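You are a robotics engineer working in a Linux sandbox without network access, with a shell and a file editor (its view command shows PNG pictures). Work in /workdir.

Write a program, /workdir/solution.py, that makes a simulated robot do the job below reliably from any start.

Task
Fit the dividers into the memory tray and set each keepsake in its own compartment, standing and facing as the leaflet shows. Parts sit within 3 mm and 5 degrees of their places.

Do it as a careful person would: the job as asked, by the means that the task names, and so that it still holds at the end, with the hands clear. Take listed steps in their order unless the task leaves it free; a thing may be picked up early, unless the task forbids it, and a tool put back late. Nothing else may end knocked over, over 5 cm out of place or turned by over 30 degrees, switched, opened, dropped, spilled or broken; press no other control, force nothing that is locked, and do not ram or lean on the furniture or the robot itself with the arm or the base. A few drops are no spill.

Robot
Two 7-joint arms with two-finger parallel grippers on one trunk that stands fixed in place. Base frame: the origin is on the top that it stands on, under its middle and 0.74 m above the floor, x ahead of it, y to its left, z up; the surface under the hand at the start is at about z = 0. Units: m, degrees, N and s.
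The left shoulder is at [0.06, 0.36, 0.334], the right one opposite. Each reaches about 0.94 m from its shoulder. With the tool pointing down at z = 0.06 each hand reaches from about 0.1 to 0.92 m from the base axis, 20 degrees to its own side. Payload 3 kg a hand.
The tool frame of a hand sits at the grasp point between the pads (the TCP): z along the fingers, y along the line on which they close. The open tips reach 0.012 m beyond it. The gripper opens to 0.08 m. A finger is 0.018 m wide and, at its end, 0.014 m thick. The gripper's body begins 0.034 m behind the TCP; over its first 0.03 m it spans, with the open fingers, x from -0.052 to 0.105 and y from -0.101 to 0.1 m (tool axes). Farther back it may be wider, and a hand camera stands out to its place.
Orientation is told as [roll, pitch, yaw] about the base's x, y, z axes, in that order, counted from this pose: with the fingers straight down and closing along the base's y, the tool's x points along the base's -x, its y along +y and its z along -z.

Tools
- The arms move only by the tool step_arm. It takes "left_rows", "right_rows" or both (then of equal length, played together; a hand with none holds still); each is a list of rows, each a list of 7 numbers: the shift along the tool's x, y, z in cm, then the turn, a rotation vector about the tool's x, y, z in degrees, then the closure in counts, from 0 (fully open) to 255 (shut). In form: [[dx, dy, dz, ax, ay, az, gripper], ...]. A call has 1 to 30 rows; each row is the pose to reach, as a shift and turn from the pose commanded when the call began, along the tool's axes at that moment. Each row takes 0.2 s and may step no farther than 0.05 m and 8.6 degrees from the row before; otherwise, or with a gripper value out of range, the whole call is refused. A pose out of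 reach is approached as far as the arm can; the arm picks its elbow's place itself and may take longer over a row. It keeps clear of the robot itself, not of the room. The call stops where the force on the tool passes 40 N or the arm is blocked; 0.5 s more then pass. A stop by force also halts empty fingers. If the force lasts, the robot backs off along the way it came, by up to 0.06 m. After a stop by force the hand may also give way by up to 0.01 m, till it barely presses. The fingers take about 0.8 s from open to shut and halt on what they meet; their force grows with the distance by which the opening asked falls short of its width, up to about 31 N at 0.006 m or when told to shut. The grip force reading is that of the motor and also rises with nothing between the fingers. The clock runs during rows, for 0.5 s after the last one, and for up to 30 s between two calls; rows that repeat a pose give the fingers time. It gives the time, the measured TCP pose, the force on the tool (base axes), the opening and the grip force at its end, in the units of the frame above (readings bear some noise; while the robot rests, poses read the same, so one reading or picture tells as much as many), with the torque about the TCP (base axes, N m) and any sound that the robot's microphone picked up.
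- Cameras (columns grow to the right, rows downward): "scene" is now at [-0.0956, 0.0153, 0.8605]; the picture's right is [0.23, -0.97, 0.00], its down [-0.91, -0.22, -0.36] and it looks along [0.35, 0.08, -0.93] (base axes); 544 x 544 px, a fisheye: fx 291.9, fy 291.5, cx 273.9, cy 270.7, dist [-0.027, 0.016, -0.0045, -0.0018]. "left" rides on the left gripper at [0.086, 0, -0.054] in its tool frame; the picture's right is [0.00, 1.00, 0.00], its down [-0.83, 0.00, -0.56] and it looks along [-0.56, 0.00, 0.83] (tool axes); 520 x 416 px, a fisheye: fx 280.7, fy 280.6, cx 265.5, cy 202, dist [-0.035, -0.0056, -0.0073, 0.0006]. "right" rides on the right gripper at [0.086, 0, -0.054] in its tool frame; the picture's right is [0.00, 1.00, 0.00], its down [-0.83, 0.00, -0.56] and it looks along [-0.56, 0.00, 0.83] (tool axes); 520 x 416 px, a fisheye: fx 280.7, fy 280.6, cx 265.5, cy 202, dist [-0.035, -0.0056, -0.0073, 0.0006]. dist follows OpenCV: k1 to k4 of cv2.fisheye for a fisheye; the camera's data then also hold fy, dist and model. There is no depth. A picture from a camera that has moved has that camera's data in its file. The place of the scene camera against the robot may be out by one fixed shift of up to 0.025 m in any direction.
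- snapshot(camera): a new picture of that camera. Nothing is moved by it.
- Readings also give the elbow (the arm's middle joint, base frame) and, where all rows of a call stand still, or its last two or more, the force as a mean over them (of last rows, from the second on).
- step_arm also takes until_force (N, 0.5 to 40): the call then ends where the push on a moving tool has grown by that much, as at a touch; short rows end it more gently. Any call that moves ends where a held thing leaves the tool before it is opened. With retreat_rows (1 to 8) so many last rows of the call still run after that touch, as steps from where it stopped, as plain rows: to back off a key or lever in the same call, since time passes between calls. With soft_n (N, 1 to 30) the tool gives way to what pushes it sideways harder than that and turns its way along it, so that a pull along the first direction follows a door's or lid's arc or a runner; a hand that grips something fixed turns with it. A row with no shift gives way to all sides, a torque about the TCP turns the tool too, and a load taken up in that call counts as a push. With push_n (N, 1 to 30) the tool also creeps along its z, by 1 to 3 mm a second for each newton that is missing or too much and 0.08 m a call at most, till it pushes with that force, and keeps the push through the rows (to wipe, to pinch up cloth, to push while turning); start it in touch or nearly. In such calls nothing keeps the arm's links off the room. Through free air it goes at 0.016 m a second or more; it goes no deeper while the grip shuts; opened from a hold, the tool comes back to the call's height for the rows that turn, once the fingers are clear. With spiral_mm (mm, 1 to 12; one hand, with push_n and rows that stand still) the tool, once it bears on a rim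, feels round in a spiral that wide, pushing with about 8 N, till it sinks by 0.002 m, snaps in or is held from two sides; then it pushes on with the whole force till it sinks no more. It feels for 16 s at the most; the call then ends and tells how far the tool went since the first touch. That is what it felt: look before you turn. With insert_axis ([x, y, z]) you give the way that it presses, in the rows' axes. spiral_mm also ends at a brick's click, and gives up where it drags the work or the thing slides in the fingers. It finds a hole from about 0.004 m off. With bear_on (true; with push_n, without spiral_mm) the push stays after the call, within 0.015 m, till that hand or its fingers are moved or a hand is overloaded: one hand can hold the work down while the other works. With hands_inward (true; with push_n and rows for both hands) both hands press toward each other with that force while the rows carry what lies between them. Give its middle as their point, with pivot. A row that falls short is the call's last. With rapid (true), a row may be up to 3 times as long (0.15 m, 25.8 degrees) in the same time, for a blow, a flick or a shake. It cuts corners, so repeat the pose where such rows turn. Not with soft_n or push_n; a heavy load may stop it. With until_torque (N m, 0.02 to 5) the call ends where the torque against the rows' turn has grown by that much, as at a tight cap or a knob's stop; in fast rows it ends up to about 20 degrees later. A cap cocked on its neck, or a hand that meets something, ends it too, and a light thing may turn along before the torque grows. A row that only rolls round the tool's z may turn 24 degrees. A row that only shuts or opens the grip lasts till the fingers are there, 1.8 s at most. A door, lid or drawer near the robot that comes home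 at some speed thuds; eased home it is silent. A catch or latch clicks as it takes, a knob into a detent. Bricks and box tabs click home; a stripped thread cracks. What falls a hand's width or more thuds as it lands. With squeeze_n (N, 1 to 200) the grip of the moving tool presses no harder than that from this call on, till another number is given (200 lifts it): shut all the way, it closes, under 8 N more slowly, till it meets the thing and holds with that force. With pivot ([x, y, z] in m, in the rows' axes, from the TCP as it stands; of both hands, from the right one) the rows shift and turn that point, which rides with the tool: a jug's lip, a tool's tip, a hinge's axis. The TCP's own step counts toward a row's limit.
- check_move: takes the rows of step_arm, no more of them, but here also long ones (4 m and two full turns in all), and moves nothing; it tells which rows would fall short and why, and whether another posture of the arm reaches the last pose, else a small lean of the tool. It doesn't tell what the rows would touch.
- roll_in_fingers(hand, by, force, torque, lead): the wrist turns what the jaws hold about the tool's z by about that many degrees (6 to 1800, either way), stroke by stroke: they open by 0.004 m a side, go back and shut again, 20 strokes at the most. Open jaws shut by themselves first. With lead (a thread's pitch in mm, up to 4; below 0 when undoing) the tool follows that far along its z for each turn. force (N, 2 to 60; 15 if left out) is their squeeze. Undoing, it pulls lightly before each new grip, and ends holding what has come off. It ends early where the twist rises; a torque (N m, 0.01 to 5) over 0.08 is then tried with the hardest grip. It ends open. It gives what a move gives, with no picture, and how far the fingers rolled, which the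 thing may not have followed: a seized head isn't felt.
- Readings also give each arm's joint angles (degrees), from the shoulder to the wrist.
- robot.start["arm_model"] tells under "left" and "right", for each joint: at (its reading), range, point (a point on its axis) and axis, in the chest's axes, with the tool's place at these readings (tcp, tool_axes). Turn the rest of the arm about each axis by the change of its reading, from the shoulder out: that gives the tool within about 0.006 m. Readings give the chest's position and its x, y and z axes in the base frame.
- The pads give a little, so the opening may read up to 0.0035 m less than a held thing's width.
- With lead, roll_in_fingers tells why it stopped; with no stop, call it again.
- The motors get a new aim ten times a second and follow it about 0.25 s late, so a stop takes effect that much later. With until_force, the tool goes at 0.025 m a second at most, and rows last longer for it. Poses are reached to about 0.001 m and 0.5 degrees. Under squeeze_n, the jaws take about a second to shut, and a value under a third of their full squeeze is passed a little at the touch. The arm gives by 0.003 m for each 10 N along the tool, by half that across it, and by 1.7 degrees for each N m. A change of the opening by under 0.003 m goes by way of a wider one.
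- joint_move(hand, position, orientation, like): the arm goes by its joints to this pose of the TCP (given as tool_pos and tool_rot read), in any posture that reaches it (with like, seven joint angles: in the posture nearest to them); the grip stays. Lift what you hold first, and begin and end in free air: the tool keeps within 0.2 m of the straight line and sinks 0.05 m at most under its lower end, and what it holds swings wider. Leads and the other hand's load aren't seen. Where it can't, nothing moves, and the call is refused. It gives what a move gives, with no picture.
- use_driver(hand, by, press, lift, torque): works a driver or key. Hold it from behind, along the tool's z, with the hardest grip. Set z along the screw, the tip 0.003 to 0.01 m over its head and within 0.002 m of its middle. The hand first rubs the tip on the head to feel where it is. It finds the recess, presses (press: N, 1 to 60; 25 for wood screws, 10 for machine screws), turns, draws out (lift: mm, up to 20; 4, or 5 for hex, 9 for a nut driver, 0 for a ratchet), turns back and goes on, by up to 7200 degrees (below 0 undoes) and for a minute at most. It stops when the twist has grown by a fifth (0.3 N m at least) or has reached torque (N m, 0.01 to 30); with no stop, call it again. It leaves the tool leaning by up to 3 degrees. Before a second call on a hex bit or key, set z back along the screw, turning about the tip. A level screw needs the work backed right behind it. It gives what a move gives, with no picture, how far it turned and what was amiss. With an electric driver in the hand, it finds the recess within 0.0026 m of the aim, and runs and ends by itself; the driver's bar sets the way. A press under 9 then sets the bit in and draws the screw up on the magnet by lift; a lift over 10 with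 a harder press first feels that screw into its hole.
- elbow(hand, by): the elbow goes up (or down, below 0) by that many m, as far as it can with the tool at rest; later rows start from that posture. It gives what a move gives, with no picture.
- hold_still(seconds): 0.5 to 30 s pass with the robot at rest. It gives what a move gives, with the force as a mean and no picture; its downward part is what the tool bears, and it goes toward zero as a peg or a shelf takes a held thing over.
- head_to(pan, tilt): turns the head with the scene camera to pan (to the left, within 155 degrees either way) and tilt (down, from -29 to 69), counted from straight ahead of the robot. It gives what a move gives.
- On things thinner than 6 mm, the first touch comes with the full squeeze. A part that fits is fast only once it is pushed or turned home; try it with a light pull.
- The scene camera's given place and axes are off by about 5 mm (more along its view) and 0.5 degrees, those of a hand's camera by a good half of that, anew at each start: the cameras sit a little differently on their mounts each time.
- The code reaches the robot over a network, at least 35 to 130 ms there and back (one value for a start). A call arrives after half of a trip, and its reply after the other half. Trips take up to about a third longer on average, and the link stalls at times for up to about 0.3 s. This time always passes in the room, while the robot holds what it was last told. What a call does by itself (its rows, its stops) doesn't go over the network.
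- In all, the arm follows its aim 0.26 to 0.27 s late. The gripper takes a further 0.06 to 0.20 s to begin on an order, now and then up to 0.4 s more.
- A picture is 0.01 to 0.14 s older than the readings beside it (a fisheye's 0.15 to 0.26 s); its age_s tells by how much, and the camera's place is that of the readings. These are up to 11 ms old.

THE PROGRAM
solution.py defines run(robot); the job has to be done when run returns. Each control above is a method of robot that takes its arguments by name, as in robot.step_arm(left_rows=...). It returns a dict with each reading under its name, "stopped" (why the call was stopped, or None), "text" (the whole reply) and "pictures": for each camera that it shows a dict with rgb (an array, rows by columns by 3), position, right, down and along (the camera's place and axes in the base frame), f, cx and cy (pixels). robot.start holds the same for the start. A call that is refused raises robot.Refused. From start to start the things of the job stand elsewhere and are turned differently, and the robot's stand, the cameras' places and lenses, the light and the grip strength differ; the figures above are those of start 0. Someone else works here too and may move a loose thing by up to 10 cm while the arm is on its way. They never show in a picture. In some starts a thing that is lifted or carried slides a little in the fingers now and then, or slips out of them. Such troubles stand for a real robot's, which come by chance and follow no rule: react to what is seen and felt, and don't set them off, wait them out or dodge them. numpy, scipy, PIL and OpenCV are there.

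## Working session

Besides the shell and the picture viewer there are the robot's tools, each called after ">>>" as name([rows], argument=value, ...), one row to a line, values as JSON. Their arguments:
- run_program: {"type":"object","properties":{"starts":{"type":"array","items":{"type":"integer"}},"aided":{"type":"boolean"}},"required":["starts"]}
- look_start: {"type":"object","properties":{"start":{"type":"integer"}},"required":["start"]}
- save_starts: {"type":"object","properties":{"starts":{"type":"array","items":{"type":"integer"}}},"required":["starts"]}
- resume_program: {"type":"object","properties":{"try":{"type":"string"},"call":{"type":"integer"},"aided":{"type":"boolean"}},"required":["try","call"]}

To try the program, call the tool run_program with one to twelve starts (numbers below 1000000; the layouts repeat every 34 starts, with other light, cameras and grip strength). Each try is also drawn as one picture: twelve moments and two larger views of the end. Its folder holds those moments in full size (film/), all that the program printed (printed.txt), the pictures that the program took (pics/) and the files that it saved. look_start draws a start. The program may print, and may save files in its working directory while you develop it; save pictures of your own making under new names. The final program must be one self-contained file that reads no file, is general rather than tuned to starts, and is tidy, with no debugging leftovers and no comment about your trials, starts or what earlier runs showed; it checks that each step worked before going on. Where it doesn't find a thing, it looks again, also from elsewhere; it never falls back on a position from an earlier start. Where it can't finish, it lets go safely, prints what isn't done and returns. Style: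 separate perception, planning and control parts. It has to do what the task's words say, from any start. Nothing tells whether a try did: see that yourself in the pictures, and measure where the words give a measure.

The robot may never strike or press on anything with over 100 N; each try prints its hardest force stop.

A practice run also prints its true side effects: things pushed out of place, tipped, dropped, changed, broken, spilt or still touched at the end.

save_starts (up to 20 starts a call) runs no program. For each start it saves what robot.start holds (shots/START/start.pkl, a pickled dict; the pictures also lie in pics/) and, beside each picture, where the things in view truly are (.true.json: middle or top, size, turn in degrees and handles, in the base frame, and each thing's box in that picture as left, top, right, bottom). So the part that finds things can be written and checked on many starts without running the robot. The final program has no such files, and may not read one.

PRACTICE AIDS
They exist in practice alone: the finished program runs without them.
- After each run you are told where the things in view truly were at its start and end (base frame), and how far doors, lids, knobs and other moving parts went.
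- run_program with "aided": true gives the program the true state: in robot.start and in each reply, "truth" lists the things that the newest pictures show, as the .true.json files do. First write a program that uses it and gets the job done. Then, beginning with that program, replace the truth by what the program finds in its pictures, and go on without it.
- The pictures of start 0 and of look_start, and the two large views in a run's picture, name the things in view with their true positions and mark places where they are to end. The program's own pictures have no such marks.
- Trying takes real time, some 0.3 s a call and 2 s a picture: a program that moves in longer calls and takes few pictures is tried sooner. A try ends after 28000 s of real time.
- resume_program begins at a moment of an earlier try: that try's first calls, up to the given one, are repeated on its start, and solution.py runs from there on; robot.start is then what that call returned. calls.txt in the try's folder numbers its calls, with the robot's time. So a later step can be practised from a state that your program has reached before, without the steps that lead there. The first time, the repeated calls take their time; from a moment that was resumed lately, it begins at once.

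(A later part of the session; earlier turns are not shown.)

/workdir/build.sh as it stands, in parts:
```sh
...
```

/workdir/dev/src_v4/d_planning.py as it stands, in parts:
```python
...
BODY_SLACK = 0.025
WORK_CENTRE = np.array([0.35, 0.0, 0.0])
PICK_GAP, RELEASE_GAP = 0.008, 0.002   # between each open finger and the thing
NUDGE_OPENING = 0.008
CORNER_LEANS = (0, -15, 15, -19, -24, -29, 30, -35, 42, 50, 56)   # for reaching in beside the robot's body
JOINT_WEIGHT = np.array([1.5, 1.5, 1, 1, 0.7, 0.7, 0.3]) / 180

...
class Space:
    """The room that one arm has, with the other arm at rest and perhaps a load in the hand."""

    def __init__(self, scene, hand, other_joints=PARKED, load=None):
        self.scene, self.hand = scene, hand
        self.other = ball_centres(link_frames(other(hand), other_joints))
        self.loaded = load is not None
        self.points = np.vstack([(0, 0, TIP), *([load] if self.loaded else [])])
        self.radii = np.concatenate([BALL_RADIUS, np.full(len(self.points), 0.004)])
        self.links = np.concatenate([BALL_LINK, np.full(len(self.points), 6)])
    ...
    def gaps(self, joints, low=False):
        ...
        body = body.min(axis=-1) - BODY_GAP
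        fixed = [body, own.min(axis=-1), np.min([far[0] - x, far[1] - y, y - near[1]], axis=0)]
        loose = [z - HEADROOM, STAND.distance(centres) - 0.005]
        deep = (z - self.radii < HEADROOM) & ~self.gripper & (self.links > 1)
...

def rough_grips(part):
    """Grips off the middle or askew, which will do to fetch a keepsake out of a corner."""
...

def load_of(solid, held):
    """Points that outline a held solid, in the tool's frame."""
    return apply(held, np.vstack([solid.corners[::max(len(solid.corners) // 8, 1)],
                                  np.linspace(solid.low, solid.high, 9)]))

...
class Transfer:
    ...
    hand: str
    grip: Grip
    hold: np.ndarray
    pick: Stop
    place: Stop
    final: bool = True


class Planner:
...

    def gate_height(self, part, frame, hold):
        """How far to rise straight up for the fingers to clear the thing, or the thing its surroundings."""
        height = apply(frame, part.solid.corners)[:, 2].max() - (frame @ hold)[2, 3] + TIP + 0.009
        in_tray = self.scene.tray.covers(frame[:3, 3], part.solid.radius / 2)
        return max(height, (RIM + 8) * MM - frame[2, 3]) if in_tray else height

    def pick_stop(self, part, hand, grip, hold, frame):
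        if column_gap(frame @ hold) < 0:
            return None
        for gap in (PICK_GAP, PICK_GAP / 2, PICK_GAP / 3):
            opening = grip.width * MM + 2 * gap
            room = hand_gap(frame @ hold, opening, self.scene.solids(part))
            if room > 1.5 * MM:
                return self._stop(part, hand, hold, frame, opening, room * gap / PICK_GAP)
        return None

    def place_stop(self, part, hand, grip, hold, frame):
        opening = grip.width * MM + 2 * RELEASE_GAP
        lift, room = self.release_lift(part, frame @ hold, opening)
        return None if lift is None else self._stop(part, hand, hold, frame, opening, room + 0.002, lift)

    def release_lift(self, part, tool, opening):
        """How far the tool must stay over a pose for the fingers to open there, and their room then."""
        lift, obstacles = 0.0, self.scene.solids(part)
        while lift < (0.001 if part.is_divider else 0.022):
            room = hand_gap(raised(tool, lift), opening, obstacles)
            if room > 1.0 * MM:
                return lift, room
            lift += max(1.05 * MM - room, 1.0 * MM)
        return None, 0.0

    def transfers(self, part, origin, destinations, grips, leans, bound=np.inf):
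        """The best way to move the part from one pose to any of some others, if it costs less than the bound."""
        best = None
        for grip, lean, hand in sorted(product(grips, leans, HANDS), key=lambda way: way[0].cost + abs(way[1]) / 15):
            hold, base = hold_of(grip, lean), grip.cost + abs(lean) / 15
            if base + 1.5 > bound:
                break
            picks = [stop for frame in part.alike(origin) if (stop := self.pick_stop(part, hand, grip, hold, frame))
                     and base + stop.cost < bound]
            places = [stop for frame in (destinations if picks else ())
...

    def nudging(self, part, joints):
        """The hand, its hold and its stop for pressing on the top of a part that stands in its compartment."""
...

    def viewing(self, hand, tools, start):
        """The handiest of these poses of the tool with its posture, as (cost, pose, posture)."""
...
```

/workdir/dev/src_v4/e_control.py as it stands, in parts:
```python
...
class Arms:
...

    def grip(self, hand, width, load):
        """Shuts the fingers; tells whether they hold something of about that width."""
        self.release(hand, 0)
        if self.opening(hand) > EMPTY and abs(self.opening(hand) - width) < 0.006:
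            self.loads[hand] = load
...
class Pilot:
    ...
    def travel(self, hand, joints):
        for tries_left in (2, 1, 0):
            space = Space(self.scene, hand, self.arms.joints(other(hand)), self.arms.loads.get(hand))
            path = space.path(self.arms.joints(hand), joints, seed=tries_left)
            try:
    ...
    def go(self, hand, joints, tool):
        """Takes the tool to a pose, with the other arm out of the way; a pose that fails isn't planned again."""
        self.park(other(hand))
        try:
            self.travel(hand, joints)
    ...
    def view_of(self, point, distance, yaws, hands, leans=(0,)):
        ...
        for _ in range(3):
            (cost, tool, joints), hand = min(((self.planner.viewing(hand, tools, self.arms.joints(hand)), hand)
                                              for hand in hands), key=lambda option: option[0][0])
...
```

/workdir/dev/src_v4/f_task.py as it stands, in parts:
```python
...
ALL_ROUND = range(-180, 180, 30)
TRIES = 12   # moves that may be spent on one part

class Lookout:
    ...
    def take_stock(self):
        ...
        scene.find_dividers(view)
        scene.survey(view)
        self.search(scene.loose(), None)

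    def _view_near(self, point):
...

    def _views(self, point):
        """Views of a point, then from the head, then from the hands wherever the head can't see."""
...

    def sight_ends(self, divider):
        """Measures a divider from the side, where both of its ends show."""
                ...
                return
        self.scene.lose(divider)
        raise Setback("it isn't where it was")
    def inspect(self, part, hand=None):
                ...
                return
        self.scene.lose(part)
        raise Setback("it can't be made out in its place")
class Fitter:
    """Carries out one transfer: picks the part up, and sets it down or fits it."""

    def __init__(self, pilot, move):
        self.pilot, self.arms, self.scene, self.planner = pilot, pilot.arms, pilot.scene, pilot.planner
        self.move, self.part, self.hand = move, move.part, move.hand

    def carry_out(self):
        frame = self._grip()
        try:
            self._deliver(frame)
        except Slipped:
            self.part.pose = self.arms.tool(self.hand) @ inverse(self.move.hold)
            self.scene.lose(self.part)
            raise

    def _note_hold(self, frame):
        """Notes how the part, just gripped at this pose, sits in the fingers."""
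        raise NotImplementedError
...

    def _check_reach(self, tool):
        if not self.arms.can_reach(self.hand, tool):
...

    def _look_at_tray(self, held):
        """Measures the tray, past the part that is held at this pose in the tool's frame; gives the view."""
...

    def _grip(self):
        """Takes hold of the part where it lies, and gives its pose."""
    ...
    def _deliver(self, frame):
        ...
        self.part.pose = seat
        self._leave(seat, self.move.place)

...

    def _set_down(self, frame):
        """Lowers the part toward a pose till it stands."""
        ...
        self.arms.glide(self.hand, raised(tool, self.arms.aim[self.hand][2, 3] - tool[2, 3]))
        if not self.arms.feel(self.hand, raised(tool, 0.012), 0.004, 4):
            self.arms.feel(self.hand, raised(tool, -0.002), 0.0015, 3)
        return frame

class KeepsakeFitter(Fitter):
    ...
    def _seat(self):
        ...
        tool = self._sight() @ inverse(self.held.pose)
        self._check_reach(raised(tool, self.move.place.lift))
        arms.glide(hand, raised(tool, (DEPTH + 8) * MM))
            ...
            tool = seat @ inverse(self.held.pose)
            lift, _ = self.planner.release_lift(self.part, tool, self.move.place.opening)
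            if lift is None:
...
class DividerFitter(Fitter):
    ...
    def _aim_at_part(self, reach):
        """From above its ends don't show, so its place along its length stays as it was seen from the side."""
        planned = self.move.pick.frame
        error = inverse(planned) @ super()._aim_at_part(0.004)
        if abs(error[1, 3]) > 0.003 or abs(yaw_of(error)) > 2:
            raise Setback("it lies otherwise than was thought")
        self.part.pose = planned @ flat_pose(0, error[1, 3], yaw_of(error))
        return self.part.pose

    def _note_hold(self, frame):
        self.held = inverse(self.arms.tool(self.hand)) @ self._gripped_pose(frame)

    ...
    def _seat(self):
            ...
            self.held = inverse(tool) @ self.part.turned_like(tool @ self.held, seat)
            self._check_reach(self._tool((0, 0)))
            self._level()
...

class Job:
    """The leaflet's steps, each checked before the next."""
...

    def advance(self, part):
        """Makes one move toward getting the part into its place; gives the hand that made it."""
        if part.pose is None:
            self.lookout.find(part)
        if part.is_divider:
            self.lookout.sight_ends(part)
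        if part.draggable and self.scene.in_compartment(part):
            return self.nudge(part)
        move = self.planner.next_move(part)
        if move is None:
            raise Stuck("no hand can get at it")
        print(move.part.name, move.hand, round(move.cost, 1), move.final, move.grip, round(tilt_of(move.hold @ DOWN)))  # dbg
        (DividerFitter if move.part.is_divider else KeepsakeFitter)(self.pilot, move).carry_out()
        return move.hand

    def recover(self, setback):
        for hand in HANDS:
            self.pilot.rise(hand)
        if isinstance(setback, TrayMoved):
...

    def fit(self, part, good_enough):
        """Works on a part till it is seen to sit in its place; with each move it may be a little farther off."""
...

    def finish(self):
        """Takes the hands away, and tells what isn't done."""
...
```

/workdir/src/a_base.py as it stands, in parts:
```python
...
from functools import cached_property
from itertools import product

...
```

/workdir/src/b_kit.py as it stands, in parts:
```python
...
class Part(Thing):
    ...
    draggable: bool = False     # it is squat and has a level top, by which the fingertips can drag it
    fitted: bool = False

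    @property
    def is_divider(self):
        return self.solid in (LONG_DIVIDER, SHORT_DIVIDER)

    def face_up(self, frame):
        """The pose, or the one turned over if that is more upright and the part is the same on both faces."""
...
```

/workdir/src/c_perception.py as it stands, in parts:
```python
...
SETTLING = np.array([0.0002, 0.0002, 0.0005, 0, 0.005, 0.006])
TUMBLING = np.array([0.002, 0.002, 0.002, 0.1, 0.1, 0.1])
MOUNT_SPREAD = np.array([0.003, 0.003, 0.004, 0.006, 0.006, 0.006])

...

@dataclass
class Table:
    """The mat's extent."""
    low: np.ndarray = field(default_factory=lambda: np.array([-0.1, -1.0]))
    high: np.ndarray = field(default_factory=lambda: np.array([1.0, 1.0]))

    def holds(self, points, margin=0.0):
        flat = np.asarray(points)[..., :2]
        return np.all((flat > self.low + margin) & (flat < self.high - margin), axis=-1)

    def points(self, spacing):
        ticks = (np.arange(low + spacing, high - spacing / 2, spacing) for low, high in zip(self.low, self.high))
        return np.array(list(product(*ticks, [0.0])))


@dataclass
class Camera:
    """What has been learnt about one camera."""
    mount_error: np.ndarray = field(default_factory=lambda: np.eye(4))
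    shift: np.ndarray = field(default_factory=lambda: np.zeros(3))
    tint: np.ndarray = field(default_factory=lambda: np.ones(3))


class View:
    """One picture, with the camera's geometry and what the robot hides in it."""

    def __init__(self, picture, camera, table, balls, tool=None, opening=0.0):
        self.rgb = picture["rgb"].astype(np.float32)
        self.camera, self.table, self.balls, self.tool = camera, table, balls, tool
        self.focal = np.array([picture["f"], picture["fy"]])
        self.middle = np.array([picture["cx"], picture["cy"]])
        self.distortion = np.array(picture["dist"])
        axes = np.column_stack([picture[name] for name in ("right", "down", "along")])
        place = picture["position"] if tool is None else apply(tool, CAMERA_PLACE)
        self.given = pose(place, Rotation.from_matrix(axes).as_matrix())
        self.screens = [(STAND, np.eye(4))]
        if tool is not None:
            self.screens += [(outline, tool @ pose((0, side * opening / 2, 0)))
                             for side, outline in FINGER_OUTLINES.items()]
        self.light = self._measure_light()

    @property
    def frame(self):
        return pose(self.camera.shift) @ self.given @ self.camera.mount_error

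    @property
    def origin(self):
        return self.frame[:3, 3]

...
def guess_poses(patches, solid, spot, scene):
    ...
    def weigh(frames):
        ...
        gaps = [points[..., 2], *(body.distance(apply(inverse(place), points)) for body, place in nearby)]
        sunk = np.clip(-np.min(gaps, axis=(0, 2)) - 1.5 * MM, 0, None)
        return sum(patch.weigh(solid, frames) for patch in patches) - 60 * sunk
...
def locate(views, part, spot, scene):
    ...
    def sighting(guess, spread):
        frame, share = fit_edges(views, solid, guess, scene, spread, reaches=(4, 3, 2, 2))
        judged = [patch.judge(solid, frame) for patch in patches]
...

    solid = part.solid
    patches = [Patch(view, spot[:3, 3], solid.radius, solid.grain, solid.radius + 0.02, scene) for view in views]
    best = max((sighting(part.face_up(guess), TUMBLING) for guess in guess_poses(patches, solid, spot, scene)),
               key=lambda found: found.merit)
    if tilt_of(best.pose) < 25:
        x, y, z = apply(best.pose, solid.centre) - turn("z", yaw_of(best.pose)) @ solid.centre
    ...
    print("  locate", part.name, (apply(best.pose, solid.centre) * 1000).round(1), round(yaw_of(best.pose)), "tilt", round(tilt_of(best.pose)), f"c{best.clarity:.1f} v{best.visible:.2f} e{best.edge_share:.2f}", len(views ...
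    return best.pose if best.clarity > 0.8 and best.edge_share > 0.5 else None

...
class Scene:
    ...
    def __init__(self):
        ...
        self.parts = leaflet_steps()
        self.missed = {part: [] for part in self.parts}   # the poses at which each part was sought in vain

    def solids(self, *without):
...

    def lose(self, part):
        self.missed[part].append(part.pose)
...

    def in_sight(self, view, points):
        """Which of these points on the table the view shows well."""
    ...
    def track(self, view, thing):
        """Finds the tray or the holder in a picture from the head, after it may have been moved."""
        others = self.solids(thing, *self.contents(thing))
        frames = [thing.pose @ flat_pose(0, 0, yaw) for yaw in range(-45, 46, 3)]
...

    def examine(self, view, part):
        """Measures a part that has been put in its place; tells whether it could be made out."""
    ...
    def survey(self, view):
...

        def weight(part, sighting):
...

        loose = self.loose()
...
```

```bash
cd /workdir/dev && python - <<'E'
from ed import *
sub(P,'axis=(0, 2)) - 1.5 * MM','axis=(0, 2)) - 2.5 * MM')
sub(P,'''    best = max((sighting(part.face_up(guess), TUMBLING) for guess in guess_poses(patches, solid, spot, scene)),
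               key=lambda found: found.merit)
''','''    best = max(sighting(part.face_up(guess), TUMBLING) for guess in guess_poses(patches, solid, spot, scene))
    for view in views:
        best = max(best, sighting(vote(view, solid, best.pose, scene, TUMBLING, best.pose), TUMBLING))
''')
sub(P,'''    @property
    def merit(self):
        return self.evidence * self.edge_share
''','''    @property
    def merit(self):
        return self.evidence * self.edge_share

    def __gt__(self, other):
        return self.merit > other.merit
''')
sub(P,'best.clarity > 0.8 and best.edge_share > 0.5 else','best.clarity > 0.3 and best.edge_share > 0.6 else')
sub(P,'TUMBLING = np.array([0.002, 0.002, 0.002, 0.1, 0.1, 0.1])','TUMBLING = np.array([0.002, 0.002, 0.002, 0.1, 0.1, 0.1])\nTUMBLING_OF_LONG = np.array([0.003, 0.002, 0.002, 0.15, 0.02, 0.02])')
sub(P,'''    solid = part.solid
    patches = [Patch(view, spot''','''    solid = part.solid
    tumbling = TUMBLING_OF_LONG if solid.is_long else TUMBLING
    patches = [Patch(view, spot''')
sub(P,'part.face_up(guess), TUMBLING)','part.face_up(guess), tumbling)')
sub(P,'scene, TUMBLING, best.pose), TUMBLING))','scene, tumbling, best.pose), tumbling))')
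sub(P,'fit_edges(views, solid, guess, scene, spread, reaches=(4, 3, 2, 2))','fit_edges(views, solid, guess, scene, spread, guess, (4, 3, 2, 2))')
E
export OMP_NUM_THREADS=1 OPENBLAS_NUM_THREADS=1; (python t_loc.py 0 > /tmp/l0.txt 2>&1 &) ; sed -n '/^def locate/,/^class Held/p' ../src/c_perception.py
```

```text
def locate(views, part, spot, scene):
    """The part's pose, however it lies, if the views show it near a spot in the first of them; else None."""
    def sighting(guess, spread):
        frame, share = fit_edges(views, solid, guess, scene, spread, guess, (4, 3, 2, 2))
        judged = [patch.judge(solid, frame) for patch in patches]
        return Sighting(frame, *np.mean([(one.evidence, one.clarity, one.visible) for one in judged], axis=0), share)

    solid = part.solid
    tumbling = TUMBLING_OF_LONG if solid.is_long else TUMBLING
    patches = [Patch(view, spot[:3, 3], solid.radius, solid.grain, solid.radius + 0.02, scene) for view in views]
    best = max(sighting(part.face_up(guess), tumbling) for guess in guess_poses(patches, solid, spot, scene))
    for view in views:
        best = max(best, sighting(vote(view, solid, best.pose, scene, tumbling, best.pose), tumbling))
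    if tilt_of(best.pose) < 25:
        x, y, z = apply(best.pose, solid.centre) - turn("z", yaw_of(best.pose)) @ solid.centre
        level = min(LEVELS, key=lambda height: abs(height - z))
        standing = sighting(sharpen(views[-1], solid, flat_pose(x, y, yaw_of(best.pose), level), scene).pose,
                            SLIDE_ON_TABLE)
        best = standing if standing.merit > 0.85 * best.merit else best
    print("  locate", part.name, (apply(best.pose, solid.centre) * 1000).round(1), round(yaw_of(best.pose)), "tilt", round(tilt_of(best.pose)), f"c{best.clarity:.1f} v{best.visible:.2f} e{best.edge_share:.2f}", len(views))  # dbg
    return best.pose if best.clarity > 0.3 and best.edge_share > 0.6 else None


class Held:
```

```bash
cd /workdir/dev && python - <<'E'
from ed import *
sub(L,'''WORK_CENTRE = np.array([0.35, 0.0, 0.0])
''','''WORK_CENTRE = np.array([0.35, 0.0, 0.0])
MEETING_POINT = np.array([0.45, 0.0, 0.25])   # where one hand passes a thing to the other
''')
sub(L,'''    """The room that one arm has, with the other arm at rest and perhaps a load in the hand."""

    def __init__(self, scene, hand, other_joints=PARKED, load=None):
        self.scene, self.hand = scene, hand
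        self.other = ball_centres(link_frames(other(hand), other_joints))
''','''    """The room that one arm has, with the other arm at rest and perhaps a load in either hand."""

    def __init__(self, scene, hand, other_joints=PARKED, load=None, other_load=np.zeros((0, 3))):
        self.scene, self.hand = scene, hand
        frames = link_frames(other(hand), other_joints)
        self.other, self.other_load = ball_centres(frames), apply(frames[-1], other_load)
''')
sub(L,'''        fixed = [body, own.min(axis=-1), np.min([far[0] - x, far[1] - y, y - near[1]], axis=0)]
''','''        fixed = [body, own.min(axis=-1), np.min([far[0] - x, far[1] - y, y - near[1]], axis=0),
                 distances(centres, self.other_load).min(axis=-1, initial=1) - 0.025]
''')
between(L,'def rough_grips(part):','def load_of(','''@dataclass
class Grasp:
    hold: np.ndarray    # the tool's pose in the frame of the part
    width: float
    cost: float = 0.0
    rest: np.ndarray = field(default_factory=lambda: np.eye(4))   # how the part is to lie at a spot on the table


def known_grasps(part, leans):
    return [Grasp(hold_of(grip, lean), grip.width * MM, grip.cost + abs(lean) / 15)
            for grip, lean in product(part.grips, leans)]


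def level_holds(part, point, heading, lean, depths):
    """Holds with the pads level, and the fingertips about so many mm under a point but clear of the table."""
    tool = flat_pose(*point[:2], heading, point[2]) @ hold_of(Grip(0, 0), lean)
    deepest = apply(tool, FINGERS[1].corners)[:, 2].min() - 2 * MM
    return [inverse(part.pose) @ raised(tool, -depth) for depth in np.unique(np.minimum(np.array(depths) * MM, deepest))]


def grounded(solid, frame):
    """The pose, shifted so that the solid lies on the table at the origin."""
    return pose((*-apply(frame, solid.centre)[:2], -apply(frame, solid.corners)[:, 2].min())) @ frame


def pinch(points):
    """Where the pads meet points in the tool's frame, and how prone those are to squeeze out; None if they would."""
    x, y, z = points.T / MM
    under = (np.abs(x) < PAD_WIDTH / 2 - 1.5) & (np.abs(z) < TIP / MM - 2)
    beside = (np.abs(x) < PAD_WIDTH / 2 + 2) & (z < TIP / MM + 1.5)
    if under.sum() < 30:
        return None
    low, high = y[under].min(), y[under].max()
    slope = max(low - y[beside].min(), y[beside].max() - high) / 3.5
    one, two = (points[under & (np.abs(y - side) < 0.5), ::2] / MM for side in (low, high))
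    apart = np.maximum(one.min(axis=0) - two.max(axis=0), two.min(axis=0) - one.max(axis=0)).clip(0)
    skew = np.linalg.norm(apart) / (high - low + 1)
    return (low * MM, high * MM, slope + skew) if slope < 0.5 and skew < 0.45 else None


def rough_grasps(part):
    """Grasps that will do to fetch a keepsake from however it lies, and to set it down as upright as can be."""
    solid, grasps = part.solid, []
    surface = np.vstack([solid.surface[0], solid.edge_points])
    x, y, _ = part.pose[:3, 2] if 6 < tilt_of(part.pose) < 174 else part.pose[:3, 0]
    headings = np.degrees(np.arctan2(y, x)) + np.arange(0, part.period if part.stands else 360, 15)
    for heading, slide, lean in product(headings, (0, -7, 7, -13, 13, -17, 17), CORNER_LEANS):
        point = part.centre + turn("z", heading)[:, 0] * slide * MM
        for hold in level_holds(part, point, heading, lean, (9, 5, 2, -1, -6)):
            if met := pinch(apply(inverse(hold), surface)):
                low, high, flaw = met
                hold = hold @ pose((0, (low + high) / 2, 0))
                new_lean = np.clip(np.degrees(np.arctan2(hold[2, 0], -hold[2, 2])), min(CORNER_LEANS), max(CORNER_LEANS))
                rest = grounded(solid, DOWN @ pose(rotation=turn("y", new_lean)) @ inverse(hold))
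                off_middle = np.linalg.norm(apply(inverse(hold), solid.centre)[::2] - (0, 0.004))
                cost = 3 * flaw + off_middle / 0.008 + max(abs(lean), abs(new_lean)) / 15 + max(tilt_of(rest) - 10, 0) / 4
                grasps.append(Grasp(hold, high - low, cost, rest))
    return grasps


def cross_grasps(divider):
    """Grasps across a fallen divider; those near an end leave the most of it for the other hand."""
    solid, frame, grasps = divider.solid, divider.pose, []
    level = flat_pose(0, 0, -yaw_of(frame)) @ frame
    width, rest = np.ptp(apply(level, solid.corners)[:, 1]), grounded(solid, level)
    for inset, side, spin, lean in product(np.arange(0.012, solid.high[0], 0.014), (-1, 1), (0, 180), (0, -15, 20)):
        point = apply(frame, solid.centre + (side * (solid.high[0] - inset), 0, 0))
        for hold in level_holds(divider, point, yaw_of(frame) + spin, lean, (6, 3, 0)):
            depth = point[2] - apply(frame @ hold, (0, 0, TIP))[2]
            facing_in = side * hold[0, 0] < 0
            grasps.append(Grasp(hold, width, inset / 0.03 + abs(lean) / 8 + 2 * facing_in - depth / 0.002, rest))
    return grasps


def roll_of(hold):
    """By how much the tool is rolled about a divider's length, from standing over its upper edge."""
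    return np.degrees(np.arctan2(-hold[1, 2], -hold[2, 2]))


''')
sub(L,'''    return apply(held, np.vstack([solid.corners[::max(len(solid.corners) // 8, 1)],
                                  np.linspace(solid.low, solid.high, 9)]))''','''    return apply(held, np.vstack([solid.corners[::max(len(solid.corners) // 8, 1)],
                                  np.linspace(solid.low, solid.high, 9)]))''')
sub(L,'''    grip: Grip
    hold: np.ndarray
    pick: Stop
    place: Stop
    final: bool = True
''','''    grasp: Grasp
    pick: Stop
    place: Stop
    final: bool = True

    @property
    def hold(self):
        return self.grasp.hold
''')
between(L,'    def gate_height(self','    def nudging(self','''    def gate_height(self, part, frame, hold):
        """How far to rise straight up for the fingers to clear the thing, or the thing its surroundings."""
        heights = apply(frame, part.solid.corners)[:, 2]
        height = heights.max() - (frame @ hold)[2, 3] + TIP + 0.009
        in_tray = self.scene.tray.covers(apply(frame, part.solid.centre), part.solid.radius / 2)
        return max(height, (RIM + 8) * MM - heights.min()) if in_tray else height

    def pick_stop(self, part, hand, grasp, frame):
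        tool = frame @ grasp.hold
        if column_gap(tool) < 0:
            return None
        for gap in (PICK_GAP, PICK_GAP / 2, PICK_GAP / 3):
            opening = grasp.width + 2 * gap
            room = hand_gap(tool, opening, self.scene.solids(part))
            if room > 1.5 * MM and hand_gap(tool, grasp.width + 6 * MM, [(part.solid, frame)]) > 1 * MM:
                return self._stop(part, hand, grasp.hold, frame, opening, room * gap / PICK_GAP)
        return None

    def place_stop(self, part, hand, grasp, spot):
        frame, opening = spot @ grasp.rest, grasp.width + 2 * RELEASE_GAP
        lift, room = self.release_lift(part, frame @ grasp.hold, opening)
        return None if lift is None else self._stop(part, hand, grasp.hold, frame, opening, room + 0.002, lift)

    def best_place(self, part, hand, grasp, spots):
        stops = filter(None, (self.place_stop(part, hand, grasp, spot) for spot in spots))
        return min(stops, key=lambda stop: stop.cost, default=None)

    def release_lift(self, part, tool, opening, highest=0.022):
        """How far the tool must stay over a pose for the fingers to open there, and their room then."""
        lift, obstacles = 0.0, self.scene.solids(part)
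        while lift < (0.001 if part.is_divider else highest):
            room = hand_gap(raised(tool, lift), opening, obstacles)
            if room > 1.0 * MM:
                return lift, room
            lift += max(1.05 * MM - room, 1.0 * MM)
        return None, 0.0

    def transfers(self, part, origin, spots, grasps, bound=np.inf):
        """The best way to move the part from a pose to any of some spots, if it costs less than the bound."""
        best, patience = None, 30
        for grasp, hand in sorted(product(grasps, HANDS), key=lambda way: way[0].cost):
            if grasp.cost + 1.5 > bound or patience < 0:
                break
            picks = [stop for frame in (part.alike(origin) if tilt_of(origin) < 6 else [origin])
                     if (stop := self.pick_stop(part, hand, grasp, frame)) and grasp.cost + stop.cost < bound]
            places = [stop for spot in (spots if picks else ()) if (stop := self.place_stop(part, hand, grasp, spot))]
            patience -= bool(places)
            for pick, place in product(picks, places):
                cost = grasp.cost + pick.cost + place.cost + effort(pick.joints, place.joints)
                if cost < bound:
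                    best, bound = Transfer(cost, part, hand, grasp, pick, place), cost
        return best

    def free_spots(self, part):
        """A few places on the table with room round them, the handiest first, each as a list of poses."""
        obstacles = [*self.scene.solids(part), (STAND, np.eye(4))]
        points = np.array(list(product(np.arange(0.14, 0.56, 0.04), np.arange(-0.4, 0.41, 0.04), [0.01])))
        room = np.min([solid.distance(apply(inverse(frame), points)) for solid, frame in obstacles], axis=0)
        good = (room > 0.05) & self.scene.table.holds(points, part.solid.radius + 0.03)
        awkward = np.linalg.norm(points - WORK_CENTRE, axis=1) - 3 * np.minimum(room, part.solid.radius + 0.07)
        return [[frame for yaw in range(0, 360, 45)
                 if gap_between([(part.solid, frame := flat_pose(x, y, yaw))], obstacles) > 0.018]
                for x, y, _ in points[good][np.argsort(awkward[good])][:12:3]]

    def direct(self, part, origin):
        targets = part.alike(self.scene.target(part))
        upright = self.transfers(part, origin, targets, known_grasps(part, (0,)))
        if upright and upright.cost < 9:
            return upright
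        return self.transfers(part, origin, targets, known_grasps(part, (-15, 15, -30, 30)),
                              upright.cost if upright else np.inf) or upright

    def staging(self, part, bound=np.inf):
        """A transfer to a free spot: from there the part can go straight to its place, or at least lies better."""
        for rough in (False,) * int(part.stands) + (True,) * (not part.is_divider):
            grasps = rough_grasps(part) if rough else known_grasps(part, CORNER_LEANS)
            for spots in filter(None, self.free_spots(part)):
                move = self.transfers(part, part.pose, spots, grasps, bound)
                if move is None:
                    break
                if not part.stands or self.direct(part, move.place.frame):
                    return replace(move, final=False)
        return None

    def fetching(self, divider):
        """The best way to pick up a fallen divider. Where it can go shows only once it is in the hand."""
        best = None
        for grasp, hand in sorted(product(cross_grasps(divider), HANDS), key=lambda way: way[0].cost):
            if best and grasp.cost + 1 > best.cost:
                break
            stop = self.pick_stop(divider, hand, grasp, divider.pose)
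            if stop and (best is None or grasp.cost + stop.cost < best.cost):
                best = Transfer(grasp.cost + stop.cost, divider, hand, grasp, stop, stop, final=False)
        return best

    def passing(self, divider, giver, hold):
        """The giver's posture and pose for holding a divider out, and the other hand's transfer of it from there."""
        taker, best, bound = other(giver), None, np.inf
        targets = divider.alike(self.scene.target(divider))
        fits = [(grasp, stop) for grasp in known_grasps(divider, (0, -15, 15, -30, 30))
                if (stop := self.best_place(divider, taker, grasp, targets))]
        for yaw in range(0, 360, 30):
            station = pose(MEETING_POINT, turn("z", yaw) @ turn("x", roll_of(hold) / 2)) @ pose(-divider.solid.centre)
            giving, offered, joints = self.handiest(giver, [station @ hold], PARKED)
            for (grasp, place), frame in product(fits, divider.alike(station)):
                tool, cost = frame @ grasp.hold, giving + grasp.cost + place.cost
                if cost + 1 >= bound or self.is_refused(taker, tool) or difference(tool, offered)[0] < 0.06:
                    continue
                space, hover = Space(self.scene, taker, joints), tool @ pose((0, 0, -HOVER))
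                lows = space.options(tool)
                taking, high = space.hovering(hover, *lows) if len(lows[0]) else (np.inf, None)
                if cost + taking < bound:
                    bound, pick = cost + taking, Stop(taking, frame, hover, high, FULL_OPENING / 2)
                    best = joints, offered, Transfer(bound, divider, taker, grasp, pick, place)
        return best

    def next_move(self, part):
        """A transfer of the part to its place, or else to a better spot, or else of a neighbour out of its way."""
        if part.stands:
            direct = self.direct(part, part.pose)
            if self.scene.in_compartment(part) or direct and (direct.cost < 15 or part.is_divider):
                return direct
            move = self.staging(part, direct.cost - 3 if direct else np.inf) or direct
        else:
            move = self.fetching(part) if part.is_divider else self.staging(part)
        neighbours = {np.linalg.norm(loose.centre - part.centre): loose for loose in self.scene.loose()
                      if loose is not part and loose.pose is not None}
        for distance in sorted(neighbours):
            if move is None and distance < 0.14 + part.solid.radius:
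                move = self.staging(neighbours[distance])
        return move

    def redirect(self, move, final):
        """The transfer with a new stop for the part in hand: at its place if final, else anywhere safe."""
        part = move.part
        for spots in [part.alike(self.scene.target(part))] if final else self.free_spots(part):
            if stop := self.best_place(part, move.hand, move.grasp, spots):
                return replace(move, place=stop, final=final)
        return self.redirect(move, False) if final else replace(move, place=move.pick, final=False)

''')
sub(L,'def viewing(self','def handiest(self')
sub(C,'self.planner.viewing(','self.planner.handiest(')
E
sort -n /tmp/l0.txt | cut -c1-100
```

```text
0 short div sus [0] 2 tilt 0  0 c2.1 v0.96 e0.89 4 [-0.  -0.2  0. ] t2.2+33.8  [(341, 272, 1.4), (29
2 star sus [0] 1 tilt 90  90 c4.1 v1.00 e0.93 4 [-0.   2.9 -1.7] t1.4+15.2 
4 boat sus [0] 2 tilt 0  0 c3.9 v1.00 e0.83 4 [ 0.2 -0.1  1. ] t1.3+15.1 
6 beach hut sus [0] 3 tilt 59  60 c3.7 v1.00 e0.94 4 [-0.2  0.2  0.8] t1.2+14.8 
```

```bash
cd /workdir/dev && python - <<'E'
from ed import *
sub(L,'load=None, other_load=np.zeros((0, 3))):','load=NO_LOAD, other_load=NO_LOAD):')
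sub(L,'''        self.loaded = load is not None
        self.points = np.vstack([(0, 0, TIP), *([load] if self.loaded else [])])
''','''        self.loaded = len(load) > 0
        self.points = np.vstack([(0, 0, TIP), load])
''')
sub(L,'JOINT_WEIGHT = ','NO_LOAD = np.zeros((0, 3))\nJOINT_WEIGHT = ')
sub(C,'''    def grip(self, hand, width, load):''','''    def grip(self, hand, width, tolerance, load):''')
sub(C,'abs(self.opening(hand) - width) < 0.006:','abs(self.opening(hand) - width) < tolerance:')
sub(C,'''        for tries_left in (2, 1, 0):
            space = Space(self.scene, hand, self.arms.joints(other(hand)), self.arms.loads.get(hand))
''','''        loads = [self.arms.loads.get(which, NO_LOAD) for which in (hand, other(hand))]
        for tries_left in (2, 1, 0):
            space = Space(self.scene, hand, self.arms.joints(other(hand)), *loads)
''')
sub(C,'''        """Takes the tool to a pose, with the other arm out of the way; a pose that fails isn't planned again."""
        self.park(other(hand))
''','''        """Takes the tool to a pose, with an idle arm out of the way; a pose that fails isn't planned again."""
        if other(hand) not in self.arms.loads:
            self.park(other(hand))
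''')
sub(T,'''        scene.survey(view)
        self.search(scene.loose(), None)
''','''        unseen = scene.open_points()
        views = chain([view], self._comb(unseen[~scene.in_sight(view, unseen)], WORK_CENTRE))
        while any(part.pose is None for part in scene.parts) and (view := next(views, None)):
            scene.survey(view)
''')
sub(A,'from itertools import product','from itertools import chain, product')
between(T,'    def _views(self, point):','    def sight_ends(','''    def _comb(self, unseen, start):
        """Views from the hands till these points have been seen, those near the start first."""
        while len(unseen):
            crowds = (distances(unseen, unseen) < 0.1).sum(axis=1)
            point = unseen[np.argmax(crowds * np.exp(-np.linalg.norm(unseen - start, axis=1) / 0.15))]
            unseen = unseen[np.linalg.norm(unseen - point, axis=1) > 0.05]
            if view := self._view_near(point):
                yield view
                unseen = unseen[~self.scene.in_sight(view, unseen)] if len(unseen) else unseen

    def _pinpoint(self, part, spot, view):
        """The part's pose, however it lies, if it is at a spot that a view shows; else None."""
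        views = [self.pilot.view_of(spot[:3, 3], 0.18 + part.solid.radius / 2, heading + np.array([-40, -20, 0, 20, 40]),
                                    HANDS, (0, 10, 25)) for heading in yaw_of(spot) + np.array([-90, 0, 90])]
        return locate([view, *filter(None, views)], part, spot, self.scene.solids(part))

    def find(self, part):
        """Looks for a part all over the table, beginning where it was last."""
        scene, tried = self.scene, []
        if part.is_divider:
            scene.track(self.pilot.overview(), scene.holder)
        start = part.last_place * [1, 1, 0]
        for view in chain(filter(None, [self._view_near(start)]), self._comb(scene.open_points(), start)):
            for spot in scene.suspects(view, part)[:3]:
                if all(difference(spot, known)[0] > 0.025 for known in tried):
                    tried.append(spot)
                    part.pose = self._pinpoint(part, spot, view)
                    if part.pose is not None:
                        return
        raise Stuck("it is nowhere to be seen")

''')
sub(K,'''    fitted: bool = False

''','''    fitted: bool = False
    last_place: np.ndarray = field(default_factory=lambda: np.array([0.35, 0.0, 0.0]))   # while its pose is unknown

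    def lose(self):
        self.last_place, self.pose, self.fitted = self.centre, None, False

''')
between(P,'    def lose(self, part):','    def in_sight(','')
sub(P,'''        self.missed = {part: [] for part in self.parts}   # the poses at which each part was sought in vain
''','')
between(P,'        def weight(part, sighting):','        loose = self.loose()','')
sub(P,'''        weights = np.array([list(map(weight, loose, row)) for row in sightings]).reshape(len(patches), len(loose))
''','''        weights = np.array([sighting.evidence * (sighting.clarity > 0.15) for row in sightings for sighting in row])
        weights = weights.reshape(len(patches), len(loose))
''')
s=open(T).read().replace('self.scene.lose(divider)','divider.lose()').replace('self.scene.lose(part)','part.lose()').replace('self.scene.lose(self.part)','self.part.lose()'); open(T,'w').write(s)
between(P,'''        others = self.solids(thing, *self.contents(thing))''','''    def examine(''','''        others, before = self.solids(thing, *self.contents(thing)), thing.pose
        frames = [thing.pose @ flat_pose(0, 0, yaw) for yaw in range(-45, 46, 3)]
        self.shift(thing, search(view, thing.solid, frames, others, 0.12).pose)
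        frame = sharpen(view, thing.solid, thing.pose, self.solids(thing)).pose
        self.shift(thing, before if np.all(np.less(difference(frame, before), (0.005, 2))) else frame)
        print("  track", thing.name, (frame[:2, 3] * 1000).round(1), round(yaw_of(frame), 1), np.round(difference(frame, before), 4))  # dbg

''')
# Fitter
sub(T,'''    """Carries out one transfer: picks the part up, and sets it down or fits it."""

    def __init__(self, pilot, move):
        self.pilot, self.arms, self.scene, self.planner = pilot, pilot.arms, pilot.scene, pilot.planner
        self.move, self.part, self.hand = move, move.part, move.hand

    def carry_out(self):
        frame = self._grip()
        try:
            self._deliver(frame)
        except Slipped:
''','''    """Carries out one transfer: picks the part up, and sets it down or fits it."""

    def __init__(self, pilot, move):
        self.pilot, self.arms, self.scene, self.planner = pilot, pilot.arms, pilot.scene, pilot.planner
        self.move, self.part = move, move.part

    @property
    def hand(self):
        return self.move.hand

    def carry_out(self):
        self._grip()
        try:
            self._deliver()
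        except Slipped:
''')
between(T,'    def _check_reach(self','    def _look_at_tray(','''    def _check_reach(self, hand, tool):
        if not self.arms.can_reach(hand, tool):
            self.planner.refused.append((hand, tool))
            raise Setback("the arm can't reach there")

''')
between(T,'    def _grip(self):','    def _set_down(self','''    def _shut(self, tool):
        """Shuts the fingers on the part; tells whether they hold it."""
        move = self.move
        return self.arms.grip(self.hand, move.grasp.width, 0.006, load_of(self.part.solid, inverse(move.hold)))

    def _grip(self):
        """Takes hold of the part where it lies."""
        move, part, hand, arms = self.move, self.part, self.hand, self.arms
        arms.preset(hand, move.pick.opening)
        self.pilot.go(hand, move.pick.joints, move.pick.hover)
        frame = self._aim_at_part(0.025)
        height = self.planner.gate_height(part, frame, move.hold)
        self._check_reach(hand, frame @ move.hold)
        arms.glide(hand, raised(frame @ move.hold, height))
        frame = self._aim_at_part(0.004)
        tool = frame @ move.hold
        arms.settle(hand, raised(tool, height))
        if arms.feel(hand, tool, 0.005, 5) or not self._shut(tool):
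            print("  width", arms.opening(hand), move.grasp.width)  # dbg
            self.planner.refused.append((hand, tool))
            arms.release(hand, move.pick.opening)
            raise Setback("the fingers didn't get round it")
        print("  gripped", arms.opening(hand), round(move.grasp.width, 4), ((inverse(tool) @ arms.tool(hand))[:3, 3] * 1000).round(1))  # dbg
        if move.final:
            self._note_hold(frame)
        part.pose = None

    def _gripped_pose(self, frame):
        """The part's pose now that the pads have drawn it from this one to their middle."""
        tool = self.arms.tool(self.hand)
        centred = tool @ inverse(self.move.hold)
        offset = (frame - centred)[:3, 3]
        return pose(offset - offset @ tool[:3, 1] * tool[:3, 1]) @ centred

    def _lift(self):
        self._leave(self.move.pick)

    def _deliver(self):
        """Takes the part to its stop; failing that to another, and in the end down to what is under it."""
        arms, part = self.arms, self.part
        for attempt in range(5):
            try:
                if attempt == 0:
                    self._lift()
                self.pilot.go(self.hand, self.move.place.joints, self.move.place.hover)
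                seat = self._seat() if self.move.final else self._set_down(self.move.place.frame)
                break
            except Slipped:
                raise
            except Setback as setback:
                print(f"{part.name}: {setback}")
                self.pilot.rise(self.hand)
                if isinstance(setback, TrayMoved):
                    self.scene.track(self.pilot.overview(), self.scene.tray)
                self.move = self.planner.redirect(self.move, self.move.final and attempt < 2)
        else:
            below = arms.tool(self.hand) @ inverse(self.move.hold)
            part.pose = self._set_down(raised(below, -apply(below, part.solid.corners)[:, 2].min()))
            arms.release(self.hand, self.move.pick.opening)
            part.lose()
            raise Setback("there is no way to take it anywhere")
        arms.release(self.hand, max(self.move.place.opening, arms.opening(self.hand) + 2 * RELEASE_GAP))
        part.pose = seat
        if not self.move.final and tilt_of(seat) > 1:
            part.lose()
        self._leave(self.move.place)

    def _leave(self, stop):
        """Goes straight up from a stop, and on to its hover."""
        height = self.planner.gate_height(self.part, stop.frame, self.move.hold)
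        if self.arms.move(self.hand, raised(self.arms.aim[self.hand], height), 0.005):
            raise Bumped("the hand was stopped on its way up")
        self.arms.glide(self.hand, stop.hover)

''')
sub(T,'''        if not self.arms.feel(self.hand, raised(tool, 0.012), 0.004, 4):
            self.arms.feel(self.hand, raised(tool, -0.002), 0.0015, 3)
''','''        if not self.arms.feel(self.hand, raised(tool, max(self.move.place.lift, 0.012)), 0.004, 4):
            self.arms.feel(self.hand, raised(tool, self.move.place.lift or -0.002), 0.0015, 3)
''')
sub(T,'self._check_reach(raised(tool, self.move.place.lift))','self._check_reach(hand, raised(tool, self.move.place.lift))')
sub(T,'self._check_reach(self._tool((0, 0)))','self._check_reach(hand, self._tool((0, 0)))')
sub(T,'self.planner.release_lift(self.part, tool, self.move.place.opening)','self.planner.release_lift(self.part, tool, self.move.place.opening, 0.028)')
sub(T,'self._leave(seat, self.move.place)','self._leave(self.move.place)')
between(T,'''        planned = self.move.pick.frame
        error = inverse(planned) @ super()''','''    def _note_hold(self, frame):
        self.held = inverse(self.arms''','''        planned = self.move.pick.frame
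        level = flat_pose(*planned[:2, 3], yaw_of(planned))
        error = inverse(level) @ super()._aim_at_part(0.004) @ inverse(planned) @ level
        if abs(error[1, 3]) > 0.003 or abs(yaw_of(error)) > 2:
            raise Setback("it lies otherwise than was thought")
        self.part.pose = level @ flat_pose(0, error[1, 3], yaw_of(error)) @ inverse(level) @ planned
        return self.part.pose

''')
sub(T,'''class Job:''','''class FallenDividerFitter(DividerFitter):
    """Picks a fallen divider up across its width. To be fitted it must be held by its faces, so the other hand takes it."""

    def _shut(self, tool):
        self.arms.move(self.hand, raised(tool, -0.003), 0.001, until_force=3)
        return self._shut_on_divider(self.move)

    def _shut_on_divider(self, move):
        return self.arms.grip(move.hand, 0.014, 0.014, load_of(self.part.solid, inverse(move.hold)))

    def _lift(self):
        super()._lift()
        hold, centre = self.move.hold, pose(self.part.solid.centre)
        if self.arms.opening(self.hand) < 0.008:   # the fingers have turned it on edge
            hold = centre @ pose(rotation=turn("x", wrap(roll_of(hold), 180))) @ inverse(centre) @ hold
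            if abs(roll_of(hold)) < 90:
                self.move = self.planner.redirect(replace(self.move, grasp=Grasp(hold, 4 * MM)), final=True)
        if not self.move.final:
            if way := self.planner.passing(self.part, self.hand, hold):
                self._hand_over(*way)
            else:
                self.move = self.planner.redirect(self.move, final=False)
        self.held = inverse(self.move.hold)

    def _hand_over(self, joints, offered, move):
        arms, giver, taker, tool = self.arms, self.hand, move.hand, move.pick.frame @ move.hold
        print("  pass", giver, round(roll_of(self.move.hold)), (self.move.hold[:3, 3] * 1000).round(), (move.hold[:3, 3] * 1000).round(), round(tilt_of(move.hold @ DOWN)), round(move.cost, 1))  # dbg
        self.pilot.go(giver, joints, offered)
        arms.preset(taker, move.pick.opening)
        self.pilot.go(taker, move.pick.joints, move.pick.hover)
        self._check_reach(taker, tool)
        self.pilot.look(taker)  # dbg
        if arms.feel(taker, tool, 0.005, 5) or not self._shut_on_divider(move):
            self.planner.refused.append((taker, tool))
            arms.release(taker, move.pick.opening)
            arms.glide(taker, move.pick.hover)
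            raise Setback("the other hand didn't get round it")
        print("  taken", arms.opening(taker), arms.readings[taker + "_force"], arms.readings[giver + "_force"])  # dbg
        self.move = move
        arms.release(giver, FULL_OPENING / 2)
        arms.glide(giver, offered @ pose((0, 0, -0.06)))
        self.pilot.look(taker)  # dbg


class Job:''')
between(T,'    def advance(self, part):','    def recover(','''    def advance(self, part):
        """Makes one move toward getting the part into its place; gives the hand that made it."""
        if part.pose is None:
            self.lookout.find(part)
        elif part.is_divider:
            self.lookout.sight_ends(part)
        if part.draggable and self.scene.in_compartment(part):
            return self.nudge(part)
        move = self.planner.next_move(part)
        if move is None:
            raise Stuck("no hand can get at it")
        print(move.part.name, move.hand, round(move.cost, 1), move.final, round(move.grasp.width * 1000), (move.hold[:3, 3] * 1000).round(), round(tilt_of(move.pick.frame @ move.hold @ DOWN)), round(tilt_of(move.place.frame @ move.hold @ DOWN)), round(tilt_of(move.place.frame)))  # dbg
        kind = KeepsakeFitter if not move.part.is_divider else DividerFitter if part.stands else FallenDividerFitter
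        fitter = kind(self.pilot, move)
        fitter.carry_out()
        return fitter.hand

''')
between(T,'    def fit(self, part, good_enough):','    def finish(self','''    def fit(self, part, limit):
        """Works on a part till it is seen to sit in its place; with each look it may be a little farther off."""
        part.fitted, hand = False, None
        for moves_left in range(MOVES, -1, -1):
            try:
                if self.scene.in_compartment(part):
                    self.lookout.inspect(part, hand)
                    part.fitted, limit = self.scene.misfit(part) < limit, min(limit + 0.05, 1)
                if part.fitted or not moves_left:
                    break
                hand = self.advance(part)
            except Setback as setback:
                print(f"{part.name}: {setback}")
                self.recover(setback)
                hand = None
                if isinstance(setback, Stuck):
                    break
        self.planner.refused.clear()

    def fit_dividers(self, solid):
        """Fits the dividers of one length; one that can't be got at is tried again after the others."""
        dividers = [part for part in self.scene.parts if part.solid is solid]
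        for divider in dividers * 2:
            if not divider.fitted:
                self.fit(divider, 0.9)
            if divider.fitted:
                divider.pose = self.scene.target(divider)
        if not all(divider.fitted for divider in dividers):
            raise Setback("the later steps need these dividers")

    def work(self):
        self.lookout.take_stock()
        self.fit_dividers(LONG_DIVIDER)
        self.fit_dividers(SHORT_DIVIDER)
        keepsakes = [part for part in self.scene.parts if not part.is_divider]
        for limit in (0.5, 0.7):   # the second round is a last look at each, and mends what has shifted
            for keepsake in keepsakes:
                self.fit(keepsake, limit)

''')
sub(T,'TRIES = 12   # moves that may be spent on one part','MOVES = 12   # so many may be spent on one part in one round')
E
cd .. && ./build.sh && python dev/names.py | cut -c1-150; cat dev/t_plan.py | head -40
```

```text
undefined []
unused ['__getattr__', '__gt__', '__init__']
long [305, 306, 418, 855, 930, 1427, 1462, 1465, 2033, 2360, 2542]
exec(open('/workdir/dev/load.py').read())
def true_scene(s):
    st=pickle.load(open(f'shots/{s}/start.pkl','rb'))
    sc=Scene(); cam=Camera(); v=View(st['pictures']['scene'],cam,sc.table,balls_of(st))
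    sc.table=v.table=measure_table(v); T=truth(s)
    sc.tray.pose=tpose([x for x in T if x['name']=='memory tray'][0]); sc.align_head(v); sc.table=v.table=measure_table(v)
    sc.find_furniture(v); sc.find_dividers(v); sc.survey(v)
    sc.tray.pose=tpose([x for x in T if x['name']=='memory tray'][0])
    for p in sc.parts:
        tt=[x for x in T if x['name']==NAMES[p.name]]
        if tt and not p.is_divider: p.pose=tpose(tt[0])
    return sc
def cached_scene(s):
    f=f'/tmp/scene{s}.pkl'
    if not os.path.exists(f):
        sc=true_scene(s); pickle.dump((sc.table.low,sc.table.high,[t.pose for t in (sc.tray,sc.holder,sc.leaflet,*sc.parts)]),open(f,'wb'))
    lo,hi,P=pickle.load(open(f,'rb')); sc=Scene(); sc.table=Table(lo,hi)
    for t,p in zip((sc.tray,sc.holder,sc.leaflet,*sc.parts),P): t.pose=p
    return sc
if __name__=='__main__':
  for s in map(int,sys.argv[1:]):
    sc=cached_scene(s); pl=Planner(sc); out=[]; t0=time.time()
    for p in sc.parts:
        if p.pose is None: out.append('?'); continue
        for k in range(4):
            t=time.time(); m=pl.next_move(p); t=time.time()-t
            if m is None: out.append(f'[NONE {p.name} {p.pose[:2,3].round(2)}]'); break
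            load=load_of(m.part.solid,inverse(m.hold))
            a=Space(sc,m.hand).path(PARKED,m.pick.joints); b=Space(sc,m.hand,load=load).path(m.pick.joints,m.place.joints)
            ln=np.degrees(np.arcsin(-m.hold[2,0]));out.append(f"{m.hand[0]}{m.cost:.0f}"+(f'/{ln:.0f}' if abs(ln)>1 else '')+(f'g{m.grip.cost:.0f}' if m.grip.cost>.9 else '')+(f'T{t:.0f}' if t>8 else '')+(f'^{m.place.lift*1000:.0f}' if m.place.lift and len(sys.argv)<4 else '')+('' if m.final else f'(stage {m.part.name} {m.part.pose[:2,3].round(2)} {tilt_of(m.hold@DOWN):.0f})')+('' if a and b and len(a)+len(b)==2 else f'<{a and len(a)},{b and len(b)}>'))
            m.part.pose=m.place.frame
            if m.final: break
        p.pose=sc.target(p); p.fitted=True
    print(s,*out,round(time.time()-t0),flush=True)
```

```bash
cd /workdir/dev && python - <<'E'
from ed import *
sub(T,'''                self.move = self.planner.redirect(replace(self.move, grasp=Grasp(hold, 4 * MM)), final=True)
''','''                self.move = self.planner.redirect(replace(self.move, grasp=Grasp(hold, 4 * MM)), final=True)
                self.held = inverse(hold)
''')
sub(T,'''                self.move = self.planner.redirect(self.move, final=False)
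        self.held = inverse(self.move.hold)
''','''                self.move = self.planner.redirect(self.move, final=False)
''')
sub(T,'''        self.move = move
        arms.release(giver''','''        self.move, self.held = move, inverse(move.hold)
        arms.release(giver''')
sub('t_plan.py',"f'g{m.grip.cost:.0f}' if m.grip.cost>.9","f'w{m.grasp.width*1000:.0f}' if p.name=='boat'")
E
export OMP_NUM_THREADS=1 OPENBLAS_NUM_THREADS=1; timeout 570 python t_loc.py 1 > /tmp/l1.txt 2>&1 & sleep 1; pkill -f "t_loc.py 1"; sleep 1; (nohup python t_loc.py 1 > /tmp/l1.txt 2>&1 &); sleep 570; wc -l /tmp/l0.txt /tmp/l1.txt
```

```text
  35 /tmp/l0.txt
  26 /tmp/l1.txt
  61 total
```

```bash
cd /workdir/dev && cat > t_right.py <<'E'
from drops import *
F={}
for n in '01': F.update(pickle.load(open(f'/workdir/dev/loc{n}.pkl','rb')))
ks=[int(a) for a in sys.argv[2:]] or sorted(F)[int(sys.argv[1])::2]
for k in ks:
    if F[k] is None: continue
    sc,p,vs=case(k); p.pose=F[k]; pl=Planner(sc); t0=time.time()
    if p.stands and p.pose[2,3]<0.003: continue
    where='tray' if sc.tray.covers(p.centre) else 'holder' if sc.holder.covers(p.centre) else 'mat'
    head=f"{k} {p.name[:9]} t{tilt_of(p.pose):.0f} z{p.centre[2]*1000:.0f} {where}"
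    m=pl.next_move(p)
    if m is None: print(head,'NONE',round(time.time()-t0),flush=True); continue
    ln=lambda f:round(np.degrees(np.arcsin(-(f@m.hold)[2,0])))
    s=f"{head} -> {m.part.name[:5] if m.part is not p else ''} {m.hand[0]}{m.cost:.0f} {'F' if m.final else ''} w{m.grasp.width*1000:.0f} at{(m.hold[:3,3]*1000).round()} lean {ln(m.pick.frame)}>{ln(m.place.frame)} rest t{tilt_of(m.place.frame):.0f} ^{m.place.lift*1000:.0f} T{time.time()-t0:.0f}"
    if p.is_divider and not p.stands and m.part is p:
        t0=time.time(); w=pl.passing(p,m.hand,m.hold)
        s+=f" | roll {roll_of(m.hold):.0f} pass "+(f"{w[2].cost:.1f} at{(w[2].hold[:3,3]*1000).round()} lean {tilt_of(w[2].hold@DOWN):.0f} yaw {yaw_of(w[2].pick.frame):.0f}" if w else 'NONE')+f" T{time.time()-t0:.0f}"
    print(s,flush=True)
E
sleep 540; wc -l /tmp/l0.txt /tmp/l1.txt
```

```text
  51 /tmp/l0.txt
  50 /tmp/l1.txt
 101 total
```

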